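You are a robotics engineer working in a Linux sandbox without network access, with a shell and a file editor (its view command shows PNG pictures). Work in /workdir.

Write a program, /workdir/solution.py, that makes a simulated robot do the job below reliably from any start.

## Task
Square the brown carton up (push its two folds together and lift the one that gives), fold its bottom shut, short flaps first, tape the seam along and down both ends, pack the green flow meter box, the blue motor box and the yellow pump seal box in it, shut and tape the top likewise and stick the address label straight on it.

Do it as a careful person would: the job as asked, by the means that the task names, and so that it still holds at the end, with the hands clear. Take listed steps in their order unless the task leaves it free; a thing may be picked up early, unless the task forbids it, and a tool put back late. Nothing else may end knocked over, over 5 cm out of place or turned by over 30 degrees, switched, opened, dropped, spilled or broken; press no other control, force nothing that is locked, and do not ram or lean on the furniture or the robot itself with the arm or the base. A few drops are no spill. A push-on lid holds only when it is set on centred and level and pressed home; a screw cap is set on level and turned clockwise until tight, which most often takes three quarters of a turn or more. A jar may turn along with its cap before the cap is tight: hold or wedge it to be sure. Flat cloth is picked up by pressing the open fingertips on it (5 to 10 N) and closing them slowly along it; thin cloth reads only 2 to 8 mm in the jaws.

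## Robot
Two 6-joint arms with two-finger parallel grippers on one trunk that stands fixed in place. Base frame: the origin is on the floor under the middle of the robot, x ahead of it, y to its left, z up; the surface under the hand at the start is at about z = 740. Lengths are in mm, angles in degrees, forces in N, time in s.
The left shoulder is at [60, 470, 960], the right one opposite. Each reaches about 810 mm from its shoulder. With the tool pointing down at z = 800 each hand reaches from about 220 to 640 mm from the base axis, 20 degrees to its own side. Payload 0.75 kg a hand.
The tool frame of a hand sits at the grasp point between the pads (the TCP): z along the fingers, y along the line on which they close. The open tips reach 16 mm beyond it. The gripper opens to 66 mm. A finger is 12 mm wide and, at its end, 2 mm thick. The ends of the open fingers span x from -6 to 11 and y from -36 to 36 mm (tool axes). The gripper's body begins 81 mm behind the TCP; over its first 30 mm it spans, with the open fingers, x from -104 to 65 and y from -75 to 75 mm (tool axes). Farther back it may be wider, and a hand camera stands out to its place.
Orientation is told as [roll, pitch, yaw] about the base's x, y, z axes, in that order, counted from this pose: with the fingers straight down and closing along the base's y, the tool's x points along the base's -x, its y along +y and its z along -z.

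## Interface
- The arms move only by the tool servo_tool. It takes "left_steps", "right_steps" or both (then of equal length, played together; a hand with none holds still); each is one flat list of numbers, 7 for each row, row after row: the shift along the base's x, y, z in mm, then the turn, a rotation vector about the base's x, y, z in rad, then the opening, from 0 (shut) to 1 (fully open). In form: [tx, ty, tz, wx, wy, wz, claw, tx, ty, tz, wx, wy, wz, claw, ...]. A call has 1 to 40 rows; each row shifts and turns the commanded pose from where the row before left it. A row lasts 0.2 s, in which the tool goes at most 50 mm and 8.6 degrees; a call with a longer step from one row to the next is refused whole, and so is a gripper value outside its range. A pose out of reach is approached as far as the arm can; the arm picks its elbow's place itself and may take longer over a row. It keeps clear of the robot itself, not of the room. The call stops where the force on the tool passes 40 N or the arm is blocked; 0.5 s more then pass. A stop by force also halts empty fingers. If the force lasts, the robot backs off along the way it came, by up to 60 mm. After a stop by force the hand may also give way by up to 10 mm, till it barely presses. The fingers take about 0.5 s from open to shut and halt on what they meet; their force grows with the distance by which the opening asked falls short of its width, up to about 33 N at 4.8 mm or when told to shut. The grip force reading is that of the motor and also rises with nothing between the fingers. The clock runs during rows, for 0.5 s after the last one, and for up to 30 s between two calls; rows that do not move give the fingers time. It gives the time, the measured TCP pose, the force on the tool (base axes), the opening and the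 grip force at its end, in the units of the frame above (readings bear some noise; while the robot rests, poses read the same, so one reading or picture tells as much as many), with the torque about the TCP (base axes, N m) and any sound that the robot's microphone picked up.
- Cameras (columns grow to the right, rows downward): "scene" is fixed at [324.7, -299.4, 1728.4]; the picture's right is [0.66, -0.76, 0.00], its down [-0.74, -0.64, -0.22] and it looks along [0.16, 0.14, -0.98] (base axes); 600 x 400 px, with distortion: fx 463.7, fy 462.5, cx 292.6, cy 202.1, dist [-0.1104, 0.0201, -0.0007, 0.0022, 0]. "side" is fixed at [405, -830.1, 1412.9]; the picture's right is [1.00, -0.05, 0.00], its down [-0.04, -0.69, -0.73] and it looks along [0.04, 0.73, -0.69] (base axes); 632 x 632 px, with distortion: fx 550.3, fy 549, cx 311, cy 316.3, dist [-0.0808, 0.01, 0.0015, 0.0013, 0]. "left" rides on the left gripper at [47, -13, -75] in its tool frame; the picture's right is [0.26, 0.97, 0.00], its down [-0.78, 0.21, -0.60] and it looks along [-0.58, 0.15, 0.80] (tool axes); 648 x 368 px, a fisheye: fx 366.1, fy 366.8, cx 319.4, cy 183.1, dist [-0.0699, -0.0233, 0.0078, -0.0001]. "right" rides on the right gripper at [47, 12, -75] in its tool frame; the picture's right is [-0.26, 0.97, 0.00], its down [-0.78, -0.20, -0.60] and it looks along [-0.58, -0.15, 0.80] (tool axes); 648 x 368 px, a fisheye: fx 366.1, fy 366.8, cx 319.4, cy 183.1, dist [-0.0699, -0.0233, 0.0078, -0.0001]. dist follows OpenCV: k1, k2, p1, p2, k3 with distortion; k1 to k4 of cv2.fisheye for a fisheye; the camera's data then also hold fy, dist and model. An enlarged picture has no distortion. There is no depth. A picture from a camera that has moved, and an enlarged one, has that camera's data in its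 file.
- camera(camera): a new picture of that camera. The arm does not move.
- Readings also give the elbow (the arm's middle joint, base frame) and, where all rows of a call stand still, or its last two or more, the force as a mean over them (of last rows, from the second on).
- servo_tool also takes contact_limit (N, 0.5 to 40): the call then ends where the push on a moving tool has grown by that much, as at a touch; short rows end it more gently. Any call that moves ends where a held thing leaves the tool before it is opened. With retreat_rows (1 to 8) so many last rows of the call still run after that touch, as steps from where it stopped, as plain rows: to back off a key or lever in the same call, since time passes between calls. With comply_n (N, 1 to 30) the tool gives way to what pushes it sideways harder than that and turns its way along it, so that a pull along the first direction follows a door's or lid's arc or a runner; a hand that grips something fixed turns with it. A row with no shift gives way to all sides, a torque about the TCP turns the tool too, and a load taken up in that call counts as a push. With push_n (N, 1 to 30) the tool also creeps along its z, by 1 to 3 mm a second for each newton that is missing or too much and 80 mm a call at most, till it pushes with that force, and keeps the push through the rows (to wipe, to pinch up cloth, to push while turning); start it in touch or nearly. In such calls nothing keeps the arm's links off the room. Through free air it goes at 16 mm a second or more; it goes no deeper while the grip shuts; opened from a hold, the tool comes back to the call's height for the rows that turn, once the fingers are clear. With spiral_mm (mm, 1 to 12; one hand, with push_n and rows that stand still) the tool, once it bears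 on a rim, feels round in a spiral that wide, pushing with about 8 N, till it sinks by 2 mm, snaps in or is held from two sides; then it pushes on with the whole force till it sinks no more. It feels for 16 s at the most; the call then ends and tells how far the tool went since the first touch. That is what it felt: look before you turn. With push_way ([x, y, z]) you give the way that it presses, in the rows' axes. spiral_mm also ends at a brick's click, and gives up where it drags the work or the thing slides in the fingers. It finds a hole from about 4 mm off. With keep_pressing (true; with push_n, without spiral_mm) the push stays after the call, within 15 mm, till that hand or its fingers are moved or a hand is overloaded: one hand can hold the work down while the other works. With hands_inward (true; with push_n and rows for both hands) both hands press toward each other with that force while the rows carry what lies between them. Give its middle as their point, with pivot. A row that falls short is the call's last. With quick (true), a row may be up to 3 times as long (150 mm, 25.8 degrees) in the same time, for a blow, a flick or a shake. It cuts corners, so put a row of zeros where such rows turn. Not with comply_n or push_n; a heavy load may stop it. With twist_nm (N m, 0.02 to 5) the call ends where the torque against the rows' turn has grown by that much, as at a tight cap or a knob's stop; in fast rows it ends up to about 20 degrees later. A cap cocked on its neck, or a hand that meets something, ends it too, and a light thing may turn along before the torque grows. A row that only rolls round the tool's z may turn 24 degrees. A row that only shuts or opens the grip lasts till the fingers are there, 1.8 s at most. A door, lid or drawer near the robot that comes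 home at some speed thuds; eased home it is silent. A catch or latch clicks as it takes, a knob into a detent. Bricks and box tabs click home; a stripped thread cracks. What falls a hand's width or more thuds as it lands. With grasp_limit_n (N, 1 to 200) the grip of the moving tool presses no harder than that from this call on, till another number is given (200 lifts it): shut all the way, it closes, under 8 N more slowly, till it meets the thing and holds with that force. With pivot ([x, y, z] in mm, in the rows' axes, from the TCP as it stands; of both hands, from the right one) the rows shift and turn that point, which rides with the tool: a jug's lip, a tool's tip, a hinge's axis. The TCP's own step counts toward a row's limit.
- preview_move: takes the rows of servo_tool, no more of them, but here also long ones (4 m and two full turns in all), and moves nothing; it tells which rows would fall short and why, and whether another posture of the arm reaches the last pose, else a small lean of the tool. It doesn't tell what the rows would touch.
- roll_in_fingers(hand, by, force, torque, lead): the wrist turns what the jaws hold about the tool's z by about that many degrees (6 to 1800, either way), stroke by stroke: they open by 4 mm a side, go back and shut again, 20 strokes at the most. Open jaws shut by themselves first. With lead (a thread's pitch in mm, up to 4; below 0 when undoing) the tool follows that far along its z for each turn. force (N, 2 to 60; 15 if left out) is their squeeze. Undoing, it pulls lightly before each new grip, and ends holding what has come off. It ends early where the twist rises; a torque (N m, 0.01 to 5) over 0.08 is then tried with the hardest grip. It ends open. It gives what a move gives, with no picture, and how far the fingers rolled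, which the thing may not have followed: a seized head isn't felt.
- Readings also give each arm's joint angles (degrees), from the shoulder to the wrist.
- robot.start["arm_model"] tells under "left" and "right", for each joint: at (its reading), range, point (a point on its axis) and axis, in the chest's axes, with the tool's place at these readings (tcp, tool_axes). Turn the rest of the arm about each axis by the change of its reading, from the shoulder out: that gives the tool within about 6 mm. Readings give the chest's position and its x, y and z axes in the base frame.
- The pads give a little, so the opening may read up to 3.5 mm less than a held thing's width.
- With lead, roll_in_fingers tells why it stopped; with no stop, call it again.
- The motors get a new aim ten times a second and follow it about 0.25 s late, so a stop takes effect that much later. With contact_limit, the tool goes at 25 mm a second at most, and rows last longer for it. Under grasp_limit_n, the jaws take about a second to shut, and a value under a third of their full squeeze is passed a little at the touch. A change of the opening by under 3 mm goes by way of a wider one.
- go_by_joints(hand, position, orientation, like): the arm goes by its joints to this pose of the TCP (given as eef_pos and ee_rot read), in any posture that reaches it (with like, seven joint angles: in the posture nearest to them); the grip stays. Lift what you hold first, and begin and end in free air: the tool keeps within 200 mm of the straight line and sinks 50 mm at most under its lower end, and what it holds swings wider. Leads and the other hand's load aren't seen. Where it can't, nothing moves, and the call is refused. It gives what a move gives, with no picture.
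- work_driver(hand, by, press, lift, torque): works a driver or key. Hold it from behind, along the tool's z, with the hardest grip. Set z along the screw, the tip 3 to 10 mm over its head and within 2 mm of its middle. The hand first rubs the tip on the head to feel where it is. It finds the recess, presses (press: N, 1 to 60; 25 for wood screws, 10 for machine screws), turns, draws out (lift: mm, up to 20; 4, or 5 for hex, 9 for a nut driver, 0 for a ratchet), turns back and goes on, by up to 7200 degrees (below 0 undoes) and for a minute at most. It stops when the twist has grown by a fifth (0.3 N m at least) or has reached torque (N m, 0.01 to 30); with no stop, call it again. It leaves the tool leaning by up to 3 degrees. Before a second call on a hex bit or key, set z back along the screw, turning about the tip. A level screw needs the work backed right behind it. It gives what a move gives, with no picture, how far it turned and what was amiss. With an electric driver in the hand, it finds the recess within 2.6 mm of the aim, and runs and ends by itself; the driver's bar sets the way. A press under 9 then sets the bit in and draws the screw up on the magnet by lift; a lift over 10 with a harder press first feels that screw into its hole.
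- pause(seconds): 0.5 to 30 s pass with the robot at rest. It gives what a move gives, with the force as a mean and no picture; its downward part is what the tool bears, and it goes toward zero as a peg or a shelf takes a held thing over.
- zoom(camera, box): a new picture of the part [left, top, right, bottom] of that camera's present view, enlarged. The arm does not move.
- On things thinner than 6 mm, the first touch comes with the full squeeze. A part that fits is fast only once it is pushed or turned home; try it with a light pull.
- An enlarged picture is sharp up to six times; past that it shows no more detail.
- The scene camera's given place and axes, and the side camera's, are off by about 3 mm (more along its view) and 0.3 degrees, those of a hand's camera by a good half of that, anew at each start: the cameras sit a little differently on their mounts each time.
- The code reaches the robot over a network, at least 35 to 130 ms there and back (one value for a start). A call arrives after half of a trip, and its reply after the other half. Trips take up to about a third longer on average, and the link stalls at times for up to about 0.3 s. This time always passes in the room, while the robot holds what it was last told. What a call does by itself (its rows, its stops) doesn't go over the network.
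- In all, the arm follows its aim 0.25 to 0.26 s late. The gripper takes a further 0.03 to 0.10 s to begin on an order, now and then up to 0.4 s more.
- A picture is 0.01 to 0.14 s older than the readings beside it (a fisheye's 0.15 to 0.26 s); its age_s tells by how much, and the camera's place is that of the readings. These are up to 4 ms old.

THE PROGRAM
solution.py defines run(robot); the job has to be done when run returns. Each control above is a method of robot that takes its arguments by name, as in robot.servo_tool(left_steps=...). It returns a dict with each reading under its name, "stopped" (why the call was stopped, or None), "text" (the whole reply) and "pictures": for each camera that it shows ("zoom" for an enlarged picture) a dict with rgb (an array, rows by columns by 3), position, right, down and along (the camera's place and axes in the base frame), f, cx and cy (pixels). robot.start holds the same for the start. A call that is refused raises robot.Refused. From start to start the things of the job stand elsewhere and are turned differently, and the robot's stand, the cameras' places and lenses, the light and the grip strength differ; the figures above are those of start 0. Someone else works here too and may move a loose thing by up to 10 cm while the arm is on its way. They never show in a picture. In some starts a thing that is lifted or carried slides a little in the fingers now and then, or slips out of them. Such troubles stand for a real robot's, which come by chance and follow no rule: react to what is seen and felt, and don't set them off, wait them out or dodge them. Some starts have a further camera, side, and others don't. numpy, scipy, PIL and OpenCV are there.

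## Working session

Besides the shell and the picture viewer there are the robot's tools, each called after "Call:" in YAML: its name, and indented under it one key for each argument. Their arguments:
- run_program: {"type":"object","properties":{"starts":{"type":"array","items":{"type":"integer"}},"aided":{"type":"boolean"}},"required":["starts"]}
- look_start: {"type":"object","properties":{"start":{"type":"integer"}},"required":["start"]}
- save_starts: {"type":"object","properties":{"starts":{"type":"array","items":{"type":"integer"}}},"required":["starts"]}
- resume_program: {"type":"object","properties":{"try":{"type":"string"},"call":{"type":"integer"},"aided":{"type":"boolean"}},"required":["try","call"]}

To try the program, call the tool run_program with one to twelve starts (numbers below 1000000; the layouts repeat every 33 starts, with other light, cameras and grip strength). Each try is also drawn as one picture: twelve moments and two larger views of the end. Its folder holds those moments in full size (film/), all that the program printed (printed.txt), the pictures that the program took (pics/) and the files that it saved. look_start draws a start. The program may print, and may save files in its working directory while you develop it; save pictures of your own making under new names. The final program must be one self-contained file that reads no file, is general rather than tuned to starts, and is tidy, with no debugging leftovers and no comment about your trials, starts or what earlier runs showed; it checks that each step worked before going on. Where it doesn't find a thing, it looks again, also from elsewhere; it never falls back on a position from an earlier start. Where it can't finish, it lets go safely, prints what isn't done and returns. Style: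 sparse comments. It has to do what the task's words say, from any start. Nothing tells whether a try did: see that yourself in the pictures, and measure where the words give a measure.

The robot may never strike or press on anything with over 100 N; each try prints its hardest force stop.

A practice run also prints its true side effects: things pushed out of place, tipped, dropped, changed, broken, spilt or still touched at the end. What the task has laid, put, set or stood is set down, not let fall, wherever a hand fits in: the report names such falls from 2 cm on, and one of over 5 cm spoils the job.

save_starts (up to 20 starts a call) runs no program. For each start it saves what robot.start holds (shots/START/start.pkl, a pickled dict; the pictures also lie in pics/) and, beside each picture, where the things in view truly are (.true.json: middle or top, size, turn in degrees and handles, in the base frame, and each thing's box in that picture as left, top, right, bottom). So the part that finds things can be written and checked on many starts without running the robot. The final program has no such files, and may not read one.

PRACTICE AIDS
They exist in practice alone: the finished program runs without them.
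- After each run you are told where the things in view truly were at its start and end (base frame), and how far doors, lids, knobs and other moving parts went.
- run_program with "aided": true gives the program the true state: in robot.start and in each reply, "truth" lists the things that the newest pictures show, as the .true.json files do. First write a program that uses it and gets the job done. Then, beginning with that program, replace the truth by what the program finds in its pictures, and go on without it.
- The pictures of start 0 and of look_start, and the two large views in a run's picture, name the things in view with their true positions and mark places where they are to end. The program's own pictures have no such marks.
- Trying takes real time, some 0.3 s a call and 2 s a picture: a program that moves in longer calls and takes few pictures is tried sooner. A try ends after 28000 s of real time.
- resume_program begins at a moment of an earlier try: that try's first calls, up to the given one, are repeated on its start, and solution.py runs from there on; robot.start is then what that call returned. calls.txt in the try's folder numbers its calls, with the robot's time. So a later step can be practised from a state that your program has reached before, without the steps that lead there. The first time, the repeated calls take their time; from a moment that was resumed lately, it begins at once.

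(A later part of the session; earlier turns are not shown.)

```bash
cd /workdir && cat src/c_sight.py src/d_things.py
```

```text
# ---------------------------------------------------------------- pictures

# hue, its tolerance, and the strengths of colour between which a pixel begins to count and counts fully
COLOURS = {"brown": (-58, 15, 0, 0.37), "tape": (-59, 12, 0.44, 0.68), "yellow": (-82, 13, 0, 0.8),
           "green": (-147, 28, 0, 0.7), "blue": (133, 25, 0, 0.55), "red": (-6, 22, 0, 0.75)}
RIM = np.linspace(0, 1, 11)[:, None]
Fit = namedtuple("Fit", "x share length")


def camera_pose(picture):
    return Pose(picture["position"], axes(vec(*picture["along"]), vec(*picture["down"])))


def ramp(value, low, high):
    return np.clip((value - low) / (high - low), 0, 1)


def sample(image, uv):
    uv = uv.astype(np.float32)
    return cv2.remap(image, uv[..., 0], uv[..., 1], cv2.INTER_LINEAR, borderValue=np.nan)


def grey_of(rgb):
    """The colour cast and the brightness of the grey that fills most of a picture."""
    p = rgb.reshape(-1, 3)[::7] + 8.0
    tint, cast = np.log(p[:, ::2] / p[:, 1:2]), np.zeros(2)
    for radius in (0.2, 0.12, 0.08, 0.05):
        grey = (p[:, 1] > 50) & (p.max(1) < 250) & (np.linalg.norm(tint - cast, axis=1) < radius)
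        if grey.sum() < 50:
            return cast, np.median(p[:, 1])
        cast = np.median(tint[grey], 0)
    return cast, np.percentile(p[grey, 1], 60)


class View:
    def __init__(self, name, picture, grey=None):
        self.name, self.data, self.told = name, picture, camera_pose(picture)
        self.pose, self.grey, self.maps = self.told, grey or grey_of(picture["rgb"]), {}
        p = cv2.GaussianBlur(picture["rgb"].astype(np.float32), (0, 0), 0.7) + 8
        tint = np.log(p[..., ::2] / p[..., 1:2]) - self.grey[0]
        self.hue, self.strength = np.degrees(np.arctan2(tint[..., 1], tint[..., 0])), np.linalg.norm(tint, axis=-1)
        self.light = (p[..., 1] / self.grey[1]).astype(np.float32)
        self.clear = np.ones_like(self.light)

    def map(self, colour):
        if colour not in self.maps:
            if colour == "white":
                m = ramp(self.light, 1.1, 1.7) * ramp(self.strength, 0.3, 0.15)
            else:
                hue, tolerance, low, high = COLOURS[colour]
                m = ramp(self.strength, low, high) * ramp(np.abs(wrap(self.hue - hue)), tolerance + 4, tolerance - 4)
            if colour in BOXES:
                printed = np.maximum(m, self.map("white") * cv2.dilate(m, np.ones((25, 25))))
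                m = cv2.morphologyEx(printed, cv2.MORPH_CLOSE, np.ones((5, 5)))
            self.maps[colour] = m.astype(np.float32)
        return self.maps[colour]

    def project(self, points, pose=None):
        q, d = (pose or self.pose).local(points), self.data
        r = np.hypot(q[..., 0], q[..., 1]) + 1e-9
        angle = np.arctan2(r, q[..., 2])
        if d.get("model") == "fisheye":
            t = np.minimum(angle, 1.25)
            out = t * np.polyval([*d["dist"][::-1], 1], t * t) + angle - t
        else:
            out = np.tan(np.minimum(angle, 1.0))
        x, y = q[..., 0] / r * out, q[..., 1] / r * out
        if d.get("model") == "radial":
            k1, k2, p1, p2, k3 = d["dist"]
            s = np.polyval([k3, k2, k1, 1], out ** 2)
            x, y = (x * s + 2 * p1 * x * y + p2 * (out ** 2 + 2 * x * x),
                    y * s + 2 * p2 * x * y + p1 * (out ** 2 + 2 * y * y))
        return np.stack([d["cx"] + d["f"] * x, d["cy"] + d.get("fy", d["f"]) * y], -1)

    def hide(self, points):
        points = points[self.pose.local(points)[:, 2] > 15]
        if len(points) > 2:
            hull = cv2.convexHull(self.project(points).astype(np.int32))
            cv2.fillConvexPoly(self.clear, hull, 0)
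            cv2.polylines(self.clear, [hull], True, 0, 5)

    def at(self, colour, points):
        """How much of the colour shows at these points; nan where they are not in sight."""
        uv = self.project(points)
        return np.where(sample(self.clear, uv) > 0.5, sample(self.map(colour), uv), np.nan)


def seen(views, colour, points):
    values = np.array([view.at(colour, points) for view in views])
    count = np.isfinite(values).sum(0)
    return np.where(count > 0, np.nansum(values, 0) / np.maximum(count, 1), np.nan)


def grid(xs, ys, z):
    return np.stack(np.meshgrid(xs, ys, [z], indexing="ij"), -1)[:, :, 0].astype(float)


def blobs(views, colour, z, close):
    """Patches of a colour in the plane at height z, the largest first, as (area, middle, sides, yaw)."""
    points = grid(np.arange(190, 730, 3), np.arange(-850, 520, 3), z)
    mask = (np.nan_to_num(seen(views, colour, points)) > 0.55).astype(np.uint8)
    mask = cv2.morphologyEx(mask, cv2.MORPH_CLOSE, np.ones((close, close), np.uint8))
    mask = cv2.morphologyEx(mask, cv2.MORPH_OPEN, np.ones((3, 3), np.uint8))
    found = []
    for contour in cv2.findContours(mask, cv2.RETR_EXTERNAL, cv2.CHAIN_APPROX_NONE)[0]:
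        middle, sides, yaw = cv2.minAreaRect(points[contour[:, 0, 1], contour[:, 0, 0], :2].astype(np.float32))
        found.append((cv2.contourArea(contour) * 9, middle, sorted(sides)[::-1], yaw + 90 * (sides[1] > sides[0])))
    return sorted(found, reverse=True)


def rims(quads):
    return quads[:, :, None] * (1 - RIM) + np.roll(quads, -1, 1)[:, :, None] * RIM


def outline(view, pose, quads, colour, span):
    """Matches a model's outline with the nearest border of its colour, within span millimetres."""
    points = rims(quads)
    uv = view.project(points, pose)
    mask = np.zeros_like(view.light)
    for polygon in uv.reshape(len(quads), -1, 2):
        cv2.fillPoly(mask, [(polygon * 8).astype(np.int32)], 1, shift=3)
    along = np.gradient(uv, axis=2)
    length = np.linalg.norm(along, axis=-1) + 1e-9
    normal = along[..., ::-1] * (1, -1) / length[..., None]
    normal *= np.sign(((uv - uv.mean((1, 2), keepdims=True)) * normal).sum(-1))[..., None]
    scale = np.linalg.norm(points - pose.p, axis=-1).ravel() / view.data["f"]
    uv, normal = uv.reshape(-1, 2), normal.reshape(-1, 2)
    across = uv[:, None] + normal[:, None] * vec(-2.5, 2.2)[:, None]
    inside, outside = sample(mask, across).T
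    usable = (inside > 0.5) & (outside < 0.3) & (sample(view.clear, across).min(1) > 0.5)
    i = np.flatnonzero(usable & np.tile((RIM[:, 0] > 0) & (RIM[:, 0] < 1), len(quads) * 4))
    if not len(i):
        return None
    step, k = np.maximum(0.5, span / scale[i] / 12), np.arange(-12, 13)
    line = uv[i, None] + normal[i, None] * (np.arange(-16, 17) * step[:, None])[..., None]
    shade = sample(view.map(colour), line)
    drop = np.nan_to_num(sum(shade[:, 4 - j:29 - j] - shade[:, 4 + j:29 + j] for j in range(1, 5)) / 4)
    drop = np.maximum(drop, 0) * (sample(view.clear, line)[:, 6:31] > 0.5)
    best = np.argmax(drop * (1 - (k / 17) ** 2), 1)
    top = drop[np.arange(len(i)), best]
    peak = np.maximum(drop - 0.6 * top[:, None], 0) * (np.abs(np.arange(25) - best[:, None]) < 4) + 1e-9 * (k == 0)
    border = uv[i] + normal[i] * (peak @ k / peak.sum(1) * step)[:, None]
    return i, normal[i] * scale[i, None], border, ramp(top, 0.2, 0.45), length.ravel()[i] * scale[i]


def fit(views, model, guess, spread, spans=(24, 16, 10, 6, 4, 4), placed=lambda x, view: view.pose):
    """Adjusts x until the outlines of model(x), a list of (quads, colour), lie on those in the pictures."""
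    guess, spread = np.array(guess, float), np.array(spread, float)
    x = guess.copy()
    for span in spans:
        trials = [x] + [x + d for d in np.diag(spread * 0.02)]
        models = [[(rims(quads).reshape(-1, 3), quads, colour) for quads, colour in model(t)] for t in trials]
        errors, weights, lengths = [], [], []
        for view in views:
            poses = [placed(t, view) for t in trials]
            for part, (_, quads, colour) in enumerate(models[0]):
                match = outline(view, poses[0], quads, colour, span)
                if match:
                    i, normal, border, weight, length = match
                    local = np.array([pose.local(m[part][0][i]) for pose, m in zip(poses, models)])
                    errors.append(((view.project(local, Pose(NONE)) - border) * normal).sum(-1))
                    weights.append(weight)
                    lengths.append(length)
        if not errors:
            return Fit(x, 0.0, 0.0)
        errors, weight, length = np.hstack(errors), np.hstack(weights), np.hstack(lengths)
        slope, step, soft = (errors[1:] - errors[0]) / 0.02, np.zeros(len(x)), span / 3.5
        for _ in range(5):
            error = errors[0] + step @ slope
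            weighted = slope * weight * length / 8 / (1 + (error / soft) ** 2) ** 2 / max(soft, 1.5) ** 2
            step = np.linalg.solve(weighted @ slope.T + np.eye(len(x)), -weighted @ errors[0] - (x - guess) / spread)
        x = x + step * spread
    good = length @ ((weight > 0.3) & (np.abs(error) < 3))
    return Fit(x, good / length.sum(), good)


# ---------------------------------------------------------------- the things

LONG, SHORT, CARD, FLAP = 105.0, 80.0, 3.5, 81.5     # half the inner length and width, thickness, flap length
LONG_HINGE, SHORT_HINGE = 50.5, 47.2                 # above the middle of the walls
FLAT = 2.3                                           # the angle between the walls of the flat carton
BOXES = {"green": (95.0, 48.0, 38.0), "yellow": (75.0, 52.0, 28.0), "blue": (50.0, 50.0, 40.0)}
LABEL, FEEDER_TOP = (100.0, 76.0), TABLE + 75
ROLL, ROLLER, HANDLE = vec(36.5, 9.5, 0), vec(141.5, -50.5, 0), vec(-90.5, -17, 0)
PLATFORM = Block(Pose((-115, 0, 700)), (600, 1400, 270))
BACK = Block(Pose((665, 0, TABLE), turn(Y, 20)) @ Pose((50, 0, 140)), (100, 2000, 280))
TABLE_TOP = Block(Pose((700, 0, TABLE - 100)), (1000, 3000, 200))


def carton(shear=0, upper=(0, 0, 0, 0), lower=(0, 0, 0, 0)):
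    """Outer faces about the middle of the walls. Flaps, inward from upright: +v, far, -v, near; None leaves one out."""
    side = vec(sin(shear), cos(shear), 0) * SHORT
    corners = [side - X * LONG, side + X * LONG, X * LONG - side, -X * LONG - side]
    quads = []
    for i, (a, b) in enumerate(zip(corners, corners[1:] + corners[:1])):
        along = unit(b - a)
        out = np.cross(Z, along)
        hinge = SHORT_HINGE if i % 2 else LONG_HINGE
        quads.append(vec(a - Z * hinge, b - Z * hinge, b + Z * hinge, a + Z * hinge) + out * CARD)
        for up, angle in ((Z, upper[i]), (-Z, lower[i])):
            if angle is not None:
                flap, face = (up * cos(angle) - out * sin(angle)) * FLAP, out * cos(angle) + up * sin(angle)
                c, d = a + along * 2, b - along * 2
                quads.append(vec(c, d, d + flap, c + flap) + up * hinge + face * CARD)
    return np.array(quads)


def panels(pose, flaps):
    """The walls and upper flaps as blocks, thickened outward."""
    blocks = []
    for quad in pose.world(carton(0, flaps, (None,) * 4)):
        along, up = quad[1] - quad[0], quad[3] - quad[0]
        R = axes(np.cross(along, up), up)
        blocks.append(Block(Pose(quad.mean(0) - R[:, 2] * (20 - CARD), R), (norm(along), norm(up), 40)))
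    return blocks


def lying(base, angle):
    """The middle of a carton that lies on the wall whose middle is over base, its bottom flaps toward -v."""
    return base @ Pose((SHORT * cos(angle), 0, CARD + SHORT * sin(angle)), turn(X, 90))


def disc(middle, radius, height):
    ring = vec(*[(cos(a), sin(a), 0) for a in range(0, 361, 20)]) * radius + middle
    up = Z * height / 2
    sides = [(a - up, b - up, b + up, a + up) for a, b in zip(ring, ring[1:])]
    return vec(*sides, *[(middle + s, *(ring[i:i + 3] + s)) for i in range(0, 18, 2) for s in (up, -up)])


GUN = [(disc(ROLL + Z * 26, 36, 2), "red"), (cuboid((125, 24, 28), HANDLE), "red"), (disc(ROLL, 53, 50), "tape")]


def gun_model(pose):
    return [(pose.world(quads), colour) for quads, colour in GUN]


def box_model(colour, size, x):
    return [(level(x[0], x[1], TABLE + size[2] / 2, x[2]).world(cuboid(size)), colour)]


def lying_model(x):
    return [(lying(level(x[0], x[1], TABLE, x[2]), x[3]).world(carton(90 - x[3])), "brown")]


def label_model(x):
    return [(level(*x).world(cuboid((*LABEL, 0))[:1]), "white")]


def best_fit(views, model, guesses, spread, **options):
    return max((fit(views, model, guess, spread, **options) for guess in guesses), key=lambda f: f.share * f.length)


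def each_and_all(views):
    return [views] + [[view] for view in views] * (len(views) > 1)


def find_box(views, colour, near=None, anywhere=True):
    """The box as a Block, whichever face it lies on, or None."""
    a, b, c = BOXES[colour]
    if near:
        found = fit(views, lambda x: box_model(colour, near.size, x), (*near.pose.p[:2], near.pose.yaw), (20, 20, 20))
        if found.share > 0.7 and found.length > 90:
            return Block(level(*found.x[:2], near.pose.p[2], found.x[2]), near.size)
    for some in each_and_all(views) * anywhere:
        for _, middle, _, yaw in [p for p in blobs(some, colour, TABLE + c * 0.7, 7) if 500 < p[0] < 14000][:2]:
            fits = [(best_fit(views, lambda x: box_model(colour, size, x),
                              [(*middle, yaw + d) for d in (0, 30, 60, 90, 120, 150)], (20, 20, 25)), size, bonus)
                    for size, bonus in (((a, b, c), 0.1), ((a, c, b), 0), ((b, c, a), 0))]
            found, size, _ = max(fits, key=lambda f: f[0].share + f[2])
            if found.share > 0.55 and found.length > 90:
                return Block(level(*found.x[:2], TABLE + size[2] / 2, found.x[2]), size)
    return None


def find_flat(views):
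    """x, y, yaw and wall angle of the flat carton, or None."""
    for some in each_and_all(views):
        for _, middle, _, yaw in [p for p in blobs(some, "brown", TABLE + 8, 3) if p[0] > 25000][:1]:
            yaws = [wrap(yaw + d + 70, 180) - 70 for d in (0, -15, 15, 90)]
            guesses = [(middle[0] - 80 * cos(a), middle[1] - 80 * sin(a), a, FLAT) for a in yaws]
            found = best_fit(views, lying_model, guesses, (40, 40, 20, 0.5), spans=(50, 40, 30, 20, 12, 7, 4))
            if found.share > 0.55 and found.length > 450:
                return found.x
    return None


def find_gun(views):
    for some in each_and_all(views):
        for _, middle, _, _ in [p for p in blobs(some, "red", TABLE + 56, 3) if p[0] > 1500 and p[2][0] < 100][:2]:
            guesses = [(*(middle - (turn(Z, a) @ ROLL)[:2]), a) for a in range(-60, 61, 15)]
            found = best_fit(views, lambda x: gun_model(level(x[0], x[1], TABLE + 29, x[2])), guesses, (20, 20, 15))
            pose = level(found.x[0], found.x[1], TABLE + 29, found.x[2])
            handle = seen(views, "red", pose.world(grid(np.arange(-140, -35, 10), [HANDLE[1]], 14)))
            if found.share > 0.45 and np.nansum(handle) > 2.5:
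                return pose
    return None


def find_label(views):
    """The label on its feeder, with u pointing into the feeder, or None."""
    for some in each_and_all(views):
        for _, middle, _, yaw in [p for p in blobs(some, "white", FEEDER_TOP, 9) if 4000 < p[0] < 10500][:3]:
            found = best_fit(views, label_model, [(*middle, FEEDER_TOP, yaw + d) for d in (0, 90)], (15, 15, 0.5, 15))
            if found.share > 0.6 and found.length > 200:
                return level(*found.x[:3], wrap(found.x[3], 180))
    return None


def find_edge(views):
    """The x of the table's near edge: the last long straight border before the plain top."""
    xs = np.arange(196, 380, 2)
    points = grid(xs, np.arange(-760, 360, 8), TABLE)
    steps = []
    for view in views:
        uv = view.project(points)
        light = np.where(sample(view.clear, uv) > 0.5, sample(view.light, uv), np.nan)
        steps.append(np.abs(np.log(light[4:] / light[:-4])))
    steps = np.hstack(steps)
    count = np.isfinite(steps).sum(1)
    share = (np.nan_to_num(steps) > 0.12).sum(1) / np.maximum(count, 40)
    border = np.flatnonzero(share > max(0.45, 0.7 * share.max()))
    return float(xs[border[-1]]) + 2 if len(border) else None
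```

```bash
cd /workdir && cat src/e_eyes.py src/f_boxes.py
```

```text
# ---------------------------------------------------------------- looking and finding the way

class Eyes(Arms):
    def __init__(self, robot):
        super().__init__(robot)
        self.mounts = {name: np.zeros(6) for name in robot.start["pictures"]}
        self.greys = {}
        self.things = {}

    def placed(self, view, mount, error=None):
        if view.name not in HANDS:
            return view.told @ nudge(mount)
        arm = getattr(self, view.name)
        return arm.fk(view.q + arm.bias(view.levers, error)) @ view.lens @ nudge(mount)

    def view(self, name):
        view = View(name, self.robot.camera(camera=name)["pictures"][name], self.greys.get(name))
        for arm in self.both:
            if arm.hand == name:
                view.q, view.levers, view.lens = arm.q, arm.levers(arm.q), arm.fk(arm.q).inverse() @ view.told
        view.pose = self.placed(view, self.mounts[name])
        for arm in self.both:
            tool, joints, _ = arm.chain(arm.actual)
            for part in fingers(arm.width) + BODY * (name != arm.hand):
                view.hide(tool.world(part))
            for ends in (joints[1:3], joints[2:4]) * (name != arm.hand):
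                view.hide(np.vstack([cuboid((66, 66, 66), end).reshape(-1, 3) for end in ends]))
        return view

    def look(self, *arms):
        return [self.view(name) for name in [*sorted(set(self.mounts) - set(HANDS)), *(arm.hand for arm in arms)]]

    def obstacles(self, *without):
        return [PLATFORM, BACK] + [block for name, block in self.things.items() if name not in without]

    def room(self, arm, route, blocks):
        """The least gap that the hand keeps on its way through these joint angles."""
        cloud, gap = arm.cloud(), 1e3
        for q0, q1 in zip(route, route[1:]):
            for q in np.linspace(q0, q1, int(np.abs(q1 - q0).max() / 4) + 2)[1:]:
                gap = min(gap, clearance(arm.fk(q).world(cloud), blocks))
        return gap

    @staticmethod
    def fits(arm, pose, blocks, width=JAW, bend=1):
        """The gap that the hand has at this pose; far below zero where the arm does not reach."""
        q = arm.ik(pose, bend)
        if q is None or arm.stretch(pose) > REACH - 8 or abs(q[4]) < 15 or arm.slack(q) < 3:
            return -1e3
        return clearance(pose.world(arm.cloud(width)), blocks)

    def route(self, arm, goal, *without):
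        """Joint angles that lead to the goal, over the things and clear of the other hand."""
        start, other = arm.joints, self.right if arm is self.left else self.left
        blocks = self.obstacles(*without) + [TABLE_TOP, Block(other.pose @ Pose((-28, 0, -110)), (190, 160, 250))]
        need = min(20, *(clearance(arm.fk(q).world(arm.cloud()), blocks) - 4 for q in (start, goal)))
        ups = [[arm.ik(arm.lean(arm.fk(q) + Z * up), np.sign(q[4])) for up in (70, 150, 240)] for q in (start, goal)]
        routes = [[]] + [[q] for pair in zip(*ups) for q in pair] + [list(pair) for pair in zip(*ups)]
        routes += [[a, REST * (1, 1, 1, 1, np.sign(goal[4]), 1), b] for a, b in zip(*ups)]
        best = None
        for via in (r for r in routes if all(q is not None for q in r)):
            gap = self.room(arm, [start] + via + [goal], blocks)
            if gap >= need:
                return via + [goal]
            best = max(best or (gap, via), (gap, via), key=lambda r: r[0])
        if best[0] < min(need, 0):
            raise Trouble("the %s hand has no free way to %s" % (arm.hand, arm.fk(goal).p.round()))
        return best[1] + [goal]

    def travel(self, left=None, right=None, without=(), **options):
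        routes = {}
        for arm, aim in zip(self.both, (left, right)):
            if aim:
                goal = arm.ik(arm.lean(aim.pose, REACH), np.sign(arm.joints[4]))
                if goal is None:
                    raise Trouble("the %s hand cannot reach %s" % (arm.hand, aim.pose.p.round()))
                routes[arm] = self.route(arm, goal, *without)
                arm.opening = arm.opening if aim.width is None else aim.width
        self.sweep(routes, **options)

    def send(self, arm, aim, *without, **options):
        self.travel(**{arm.hand: aim}, without=without, **options)

    def rest(self, *arms):
        self.sweep({arm: self.route(arm, REST) for arm in arms or self.both})

    def outlooks(self, arm, target, count):
        """Postures on the arm's own side, as unlike as can be, in which its camera faces the target."""
        found = []
        for x, y, z, roll in itertools.product((230, 330, 430, 530), (100, 220, 340), (980, 1070, 1160),
                                               (-70, -35, 0, 35, 70)):
            eye = vec(x, -70 - arm.side * y, z)
            along = unit(target - eye)
            pose = Pose(eye, turn(along, roll) @ axes(along, -Z)) @ arm.lens.inverse()
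            q, cloud = arm.ik(pose), pose.world(arm.cloud())
            if q is None or q[4] < 20 or np.abs(q[3::2]).max() > 115 or q[1] < -30 or norm(target - eye) > 560:
                continue
            own_side = (-arm.side * (cloud[:, 1] + 70)).min() > 25
            if own_side and cloud[:, 2].min() > self.skyline() + 50 and cloud[:, 0].max() < 640:
                found.append(q)
        chosen = [arm.joints]
        while found and len(chosen) <= count:
            chosen.append(max(found, key=lambda q: min(norm((q - c) * (1.5, 1.5, 1.5, 1, 1, 0.5)) for c in chosen)))
        tour = chosen[:1]
        while len(tour) < len(chosen):
            tour.append(min((q for q in chosen if not any(q is t for t in tour)), key=lambda q: norm(q - tour[-1])))
        return tour[1:]

    def skyline(self):
        return max([TABLE + 95] + [block.pose.p[2] + block.size[2] / 2 for block in self.things.values()])

    def search(self, finder, where, what):
        """What the finder makes of the fixed cameras' pictures, else of the hands' from several places."""
        views = self.look()
        found = finder(views)
        for arm in sorted(self.both, key=lambda a: norm(a.shoulder - where)) if found is None else ():
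            for q in self.outlooks(arm, where, 3):
                self.sweep({arm: self.route(arm, q)})
                found = finder([self.view(arm.hand)] + views)
                if found is not None:
                    break
            self.rest(arm)
            if found is not None:
                return found
            views = self.look()
        found = finder(views) if found is None else found
        if found is None:
            raise Trouble("cannot find " + what)
        return found

    def calibrate(self, views, flat, boxes):
        """Finds the errors of the arms and of the cameras' mounts that make all views of the things agree."""
        spread = {name: [1.5] * 3 + [0.2] * 3 + [2, 1, 1, 3.5, 3, 3.5] + [2] * 4 if name in HANDS
                  else [3, 3, 6, 0.3, 0.3, 0.3] for name in self.mounts}
        ends = np.cumsum([4 + 3 * len(boxes)] + [len(s) for s in spread.values()])
        part = {name: slice(a, b) for name, a, b in zip(spread, ends, ends[1:])}

        def model(x):
            return lying_model(x) + [box_model(colour, box.size, x[4 + 3 * i:])[0]
                                     for i, (colour, box) in enumerate(boxes.items())]

        def placed(x, view):
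            return self.placed(view, *np.split(x[part[view.name]], [6]))

        guess = np.r_[flat, [n for box in boxes.values() for n in (*box.pose.p[:2], box.pose.yaw)]]
        found = fit(views, model, np.r_[guess, np.zeros(ends[-1] - ends[0])],
                    [10, 10, 2, 0.1] + [10, 10, 5] * len(boxes) + sum(spread.values(), []),
                    (60, 45, 34, 24, 16, 10, 6, 5, 4), placed)
        if found.share < 0.75:
            return False
        for name in self.mounts:
            self.mounts[name] = found.x[part[name]][:6]
            self.greys[name] = tuple(np.median([v.grey[i] for v in views if v.name == name], 0) for i in (0, 1))
        for arm in self.both:
            arm.error = found.x[part[arm.hand]][6:]
            arm.anchor()
        return found

# ---------------------------------------------------------------- the small boxes

SLOTS = {"green": (48, 41), "blue": (-34, 41), "yellow": (38, -41)}     # in the carton, along and across its seam
FLOOR = 4 - SHORT_HINGE
SHARED = Block(Pose((300, 0, TABLE)), (190, 390, 200))                  # where both hands reach
Carry = namedtuple("Carry", "arm grasp place opening")


def grasps(size):
    """Tool poses, in a box's own frame, that hold it by two sides near its top."""
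    for yaw, (along, across) in zip((0, 90, 180, 270), (size[:2], size[1::-1]) * 2):
        for pitch, back in itertools.product((6, 14, 22, 30, 38, 46), np.arange(0, along / 2 - 15, 13)):
            if across < JAW - 10:
                yield tips(vec(-back * cos(yaw), -back * sin(yaw), size[2] / 2 - 17), down(yaw, pitch)).pose


def pitch_of(grasp):
    return float(np.degrees(np.arccos(-grasp.w[2])))


def girth(box, grasp):
    return float(np.abs(grasp.v) @ box.size)


class Packer(Eyes):
    def see_box(self, colour, views):
        near = self.things.pop(colour, None)
        where = near.pose.p if near else vec(420, 100, TABLE)
        self.things[colour] = find_box(views, colour, near) or self.search(
            lambda some: find_box(some, colour), where, "the %s box" % colour)
        return self.things[colour]

    def options(self, arm, colour, box=None, blocks=None):
        """The grasps that the hand has room for, each with its merit."""
        box, blocks = box or self.things[colour], blocks or self.obstacles(colour)
        found = [(min(self.fits(arm, box.pose @ grasp + Z * up, blocks) for up in (0, 35)), grasp)
                 for grasp in grasps(box.size)]
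        return [(min(gap, 12) - abs(pitch_of(grasp) - 20) / 8 - norm(grasp(0, 0, TIP)[:2]) / 12, grasp)
                for gap, grasp in found if gap > -2]

    def gettable(self, colour, box, *without):
        """Whether the left hand gets at the box there once the carton stands."""
        blocks = self.obstacles(colour, *without) + [self.work_block()]
        return any(merit > 2 for merit, _ in self.options(self.left, colour, box, blocks))

    def pressing(self, arm, points, width, name):
        """Aims that keep the fingertips on a thing as they go through these points, as far as the hand gets."""
        best = []
        for tilt, swing in ((8, 0), (16, 0), (24, 0), (32, 0), (32, 25), (42, 30), (42, -30), (42, 0), (52, 35), (52, -35)):
            aims = []
            for point in points:
                aim = tips(point, down(heading(point - arm.shoulder) + swing * arm.side, tilt), width)
                if min(self.fits(arm, aim.pose + Z * up, self.obstacles(name), width) for up in (0, 40)) < 5:
                    break
                aims.append(aim)
            best = max(best, aims, key=len)
        return best

    def slide(self, ways, force):
        """Presses the fingertips on a thing and takes it along their ways."""
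        def aims(i, up=0, press=0):
            return {hand: Aim(way[i].pose + Z * up, way[i].width, -Z * press) for hand, way in ways.items()}

        self.glide(**aims(0, 15), within=3)
        self.move(**series([aims(0), aims(0, 0, force)]), speed=60)
        pulls = {hand: [Aim(b.pose, b.width, force * (0.4 * shift / max(norm(shift), 3) - Z))
                        for a, b in zip(way, way[1:]) for shift in [b.pose.p - a.pose.p]] for hand, way in ways.items()}
        self.move(**pulls, speed=60, rate=20)
        self.move(**aims(-1, 0, force * 0.8))
        self.glide(**series([aims(-1, 3), aims(-1, 50)]))

    def pull(self, colour):
        """Slides a box that no hand can grip to where one can. False if there is no such way."""
        box, blocks = self.things[colour], self.obstacles(colour)
        need = min(8, clearance(box.points(), blocks) - 1)
        for length, way in itertools.product((60, 90, 120, 40), (180, 160, 200, 140, 220, 120, 240, 90, 270)):
            path = [Block(box.pose + turn(Z, way) @ X * d, box.size) for d in np.linspace(0, length, 5)]
            if min(clearance(b.points(), blocks) for b in path) < need or path[-1].pose.p[0] < self.edge + 50:
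                continue
            if all(any(self.options(arm, colour, b) for arm in self.both) for b in path[-2:]):
                for arm in self.both:
                    aims = self.pressing(arm, [b.pose(0, 0, b.size[2] / 2 + 3) for b in path], 0, colour)
                    if len(aims) == len(path):
                        self.send(arm, Aim(aims[0].pose + Z * 40, 0))
                        if norm(self.see_box(colour, self.look()).pose.p - box.pose.p) < 8:
                            self.slide({arm.hand: aims}, 5)
                            self.things[colour] = path[-1]
                        self.rest(arm)
                        return True
        return False

    def plan_parking(self, colour, zones, for_right=False):
        """A move that takes the box out of the zones; the next one to be packed, to where the right hand gets at it."""
        box, blocks = self.things[colour], self.obstacles(colour)
        ways = sorted(((score, arm, grasp) for arm in self.both for score, grasp in self.options(arm, colour)),
                      key=lambda way: -way[0])
        handy = [grasp for grasp in grasps(box.size) if 20 < pitch_of(grasp) < 32 and norm(grasp(0, 0, TIP)[:2]) < 1]
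        later, first = blocks + [self.work_block()], colour == next(c for c in SLOTS if not self.packed(c))
        spots = []
        for x, y in itertools.product(np.arange(self.edge + 40, 540, 18), np.arange(-100, 335, 18)):
            for twist in (0, -20, 20):
                place = level(x, y, box.pose.p[2], heading(vec(x, y, 0) - self.right.shoulder) + twist)
                points = Block(place, box.size).points()
                if clearance(points, blocks[2:]) > (14 if for_right else 28):
                    cost = norm(place.p - box.pose.p) + abs(twist) + 4000 * (clearance(points, zones) < 0)
                    if first:
                        room = max(self.fits(self.right, place @ grasp, later) for grasp in handy)
                        cost += 1000 if room < 12 else 8 * max(0, 25 - room)
                    spots.append((cost + 500 * (not first and SHARED.gap(points) < 0), place))
        for cost, spot in sorted(spots, key=lambda s: s[0]):
            if for_right and cost >= 1000:
                break
            for (_, arm, grasp), twist in itertools.product(ways, (0, 180, 90, 270) if box.size[0] < JAW else (0, 180)):
                place = spot @ level(0, 0, 0, twist)
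                if min(self.fits(arm, place @ grasp + Z * up, blocks) for up in (0, 50)) > 8:
                    parked = Block(place, box.size)
                    if (for_right or self.gettable(colour, parked) if cost < 4000
                            else arm is self.right and self.options(self.left, colour, parked)):
                        return Carry(arm, grasp, place, JAW)
                    break
        return None

    def plan_packing(self, colour):
        box, (u, v) = self.things[colour], SLOTS[colour]
        blocks = self.obstacles(colour, "carton")[2:] + panels(self.carton, self.flaps)
        best = (-1e3, None)
        for score, grasp in self.options(self.right, colour):
            opening, facing = girth(box, grasp) + 9, heading(grasp.w * np.sign(u))
            for du, dv, roll, lean in itertools.product((-6, 0, 6), (-5, 0, 5), (14, 20), (22, 26, 30)):
                dip = (pitch_of(grasp) - lean) * np.sign(u)
                if abs(dip) > 13:
                    continue
                R = turn(X, roll * np.sign(v)) @ turn(Y, dip) @ turn(Z, -facing)
                place = self.carton @ Pose((u + du, v + dv, FLOOR + np.abs(R[2]) @ box.size / 2), R)
                gap = min(self.fits(self.right, place @ grasp + Z * up, blocks, opening) for up in (0, 30))
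                gap = min(gap, clearance(Block(place, box.size).points(), blocks), 9)
                merit = gap + score / 3 - abs(dip) / 6 + dv * np.sign(v) / 4
                if gap > -4 and merit > best[0]:
                    best = (merit, Carry(self.right, grasp, place, opening))
        return best[1]

    def pick(self, colour, arm, grasp):
        """Takes the box up. False if it was not where it had been seen, or did not come."""
        box = self.things[colour]
        pose = box.pose @ grasp
        back = -unit(pose.w * (1, 1, 0)) * (40 + 1.5 * pitch_of(grasp))
        hovers = [pose + Z * up + back * k for up in (65, 100, 150) for k in (1, 0.5, 0)]
        hover = max(hovers, key=lambda p: min(self.fits(arm, p, self.obstacles()), 18))
        self.send(arm, Aim(hover, JAW))
        views = self.look(arm)
        now = self.see_box(colour, views)
        if (now.size != box.size).any() or norm(now.pose.p - box.pose.p) > 12 or abs(now.pose.yaw - box.pose.yaw) % 345 > 10:
            return False
        now = self.things[colour] = find_box(views[-1:], colour, now, False) or now
        pose = now.pose @ grasp
        self.fly(arm, [Aim(Pose((*pose.p[:2], hover.p[2]), pose.R)), Aim(pose + Z * 30)], within=2.5)
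        self.go(arm, Aim(pose), speed=70)
        if abs(self.grip(arm, 0) + 1.5 - girth(box, grasp)) > 5:
            self.grip(arm, JAW)
            self.fly(arm, Aim(pose + Z * 60))
            return False
        del self.things[colour]
        arm.take_up(grasp.local(Block(Pose(NONE), box.size).points()))
        self.held[arm] = colour, Block(grasp.inverse(), box.size)
        self.fly(arm, Aim(pose + Z * 35), speed=80)
        return True

    def put(self, arm, place, opening, height=35):
        colour, box = self.held[arm]
        pose = place @ box.pose.inverse()
        self.send(arm, Aim(pose + Z * height))
        self.fly(arm, Aim(pose + Z * min(height, 70)), within=2.5)
        self.go(arm, [Aim(pose + Z * 10), Aim(pose, None, -Z * 2)], speed=70)
        self.release(arm, opening)
        self.things[colour] = Block(level(*place.p[:2], box.size[2] / 2 + TABLE + 7 * (height > 50), place.yaw), box.size)
        self.fly(arm, [Aim(pose + Z * 30), Aim(pose + Z * max(height - 20, 60))], speed=100)

    def release(self, arm, opening):
        self.grip(arm, opening)
        self.held.pop(arm, None)
        arm.take_up()

    def carry(self, colour, plan, height=35):
        if not self.pick(colour, plan.arm, plan.grasp):
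            self.rest(plan.arm)
            return False
        self.put(plan.arm, plan.place, plan.opening, height)
        return True

    def first_parking(self, zones, but=None):
        colours = [c for c in BOXES if c != but and not self.packed(c) and (
            clearance(self.things[c].points(), zones) < -6
            or self.carton is None and not self.gettable(c, self.things[c], "carton", *BOXES))]
        plans = [(colour, plan) for colour in colours for plan in [self.plan_parking(colour, zones)] if plan]
        return colours, min(plans, key=lambda p: p[1].arm is self.right, default=None)

    def clear_space(self, zones):
        for _ in range(12):
            views = self.look()
            for colour in BOXES:
                self.see_box(colour, views)
            in_the_way, move = self.first_parking(zones)
            if not in_the_way:
                return
            stuck = [c for c in in_the_way if not any(self.options(arm, c) for arm in self.both)]
            if not move and any(map(self.pull, stuck)):
                continue
            move = move or self.first_parking(zones + [SHARED])[1]
            if not move:
                break
            self.carry(*move)
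            self.rest(move[1].arm)
        raise Trouble("the boxes stay in the way")

    def packed(self, colour):
        if self.carton is None:
            return False
        inside = np.abs(self.carton.local(self.things[colour].pose.p))
        return inside[0] < LONG and inside[1] < SHORT

    def pack(self, colour):
        for _ in range(8):
            self.see_box(colour, self.look())
            if self.packed(colour):
                return
            plan = self.plan_packing(colour)
            if plan:
                self.carry(colour, plan, 190)
            else:
                plan = self.plan_parking(colour, [self.work_block()], for_right=True)
                around = [self.work_block(), SHARED, Block(self.things[colour].pose, (220, 220, 100))]
                move = (colour, plan) if plan else self.first_parking(around, colour)[1]
                if not move:
                    if self.pull(colour):
                        continue
                    break
                plan = move[1]
                self.carry(*move)
            self.rest(plan.arm)
        raise Trouble("the %s box does not get into the carton" % colour)
```

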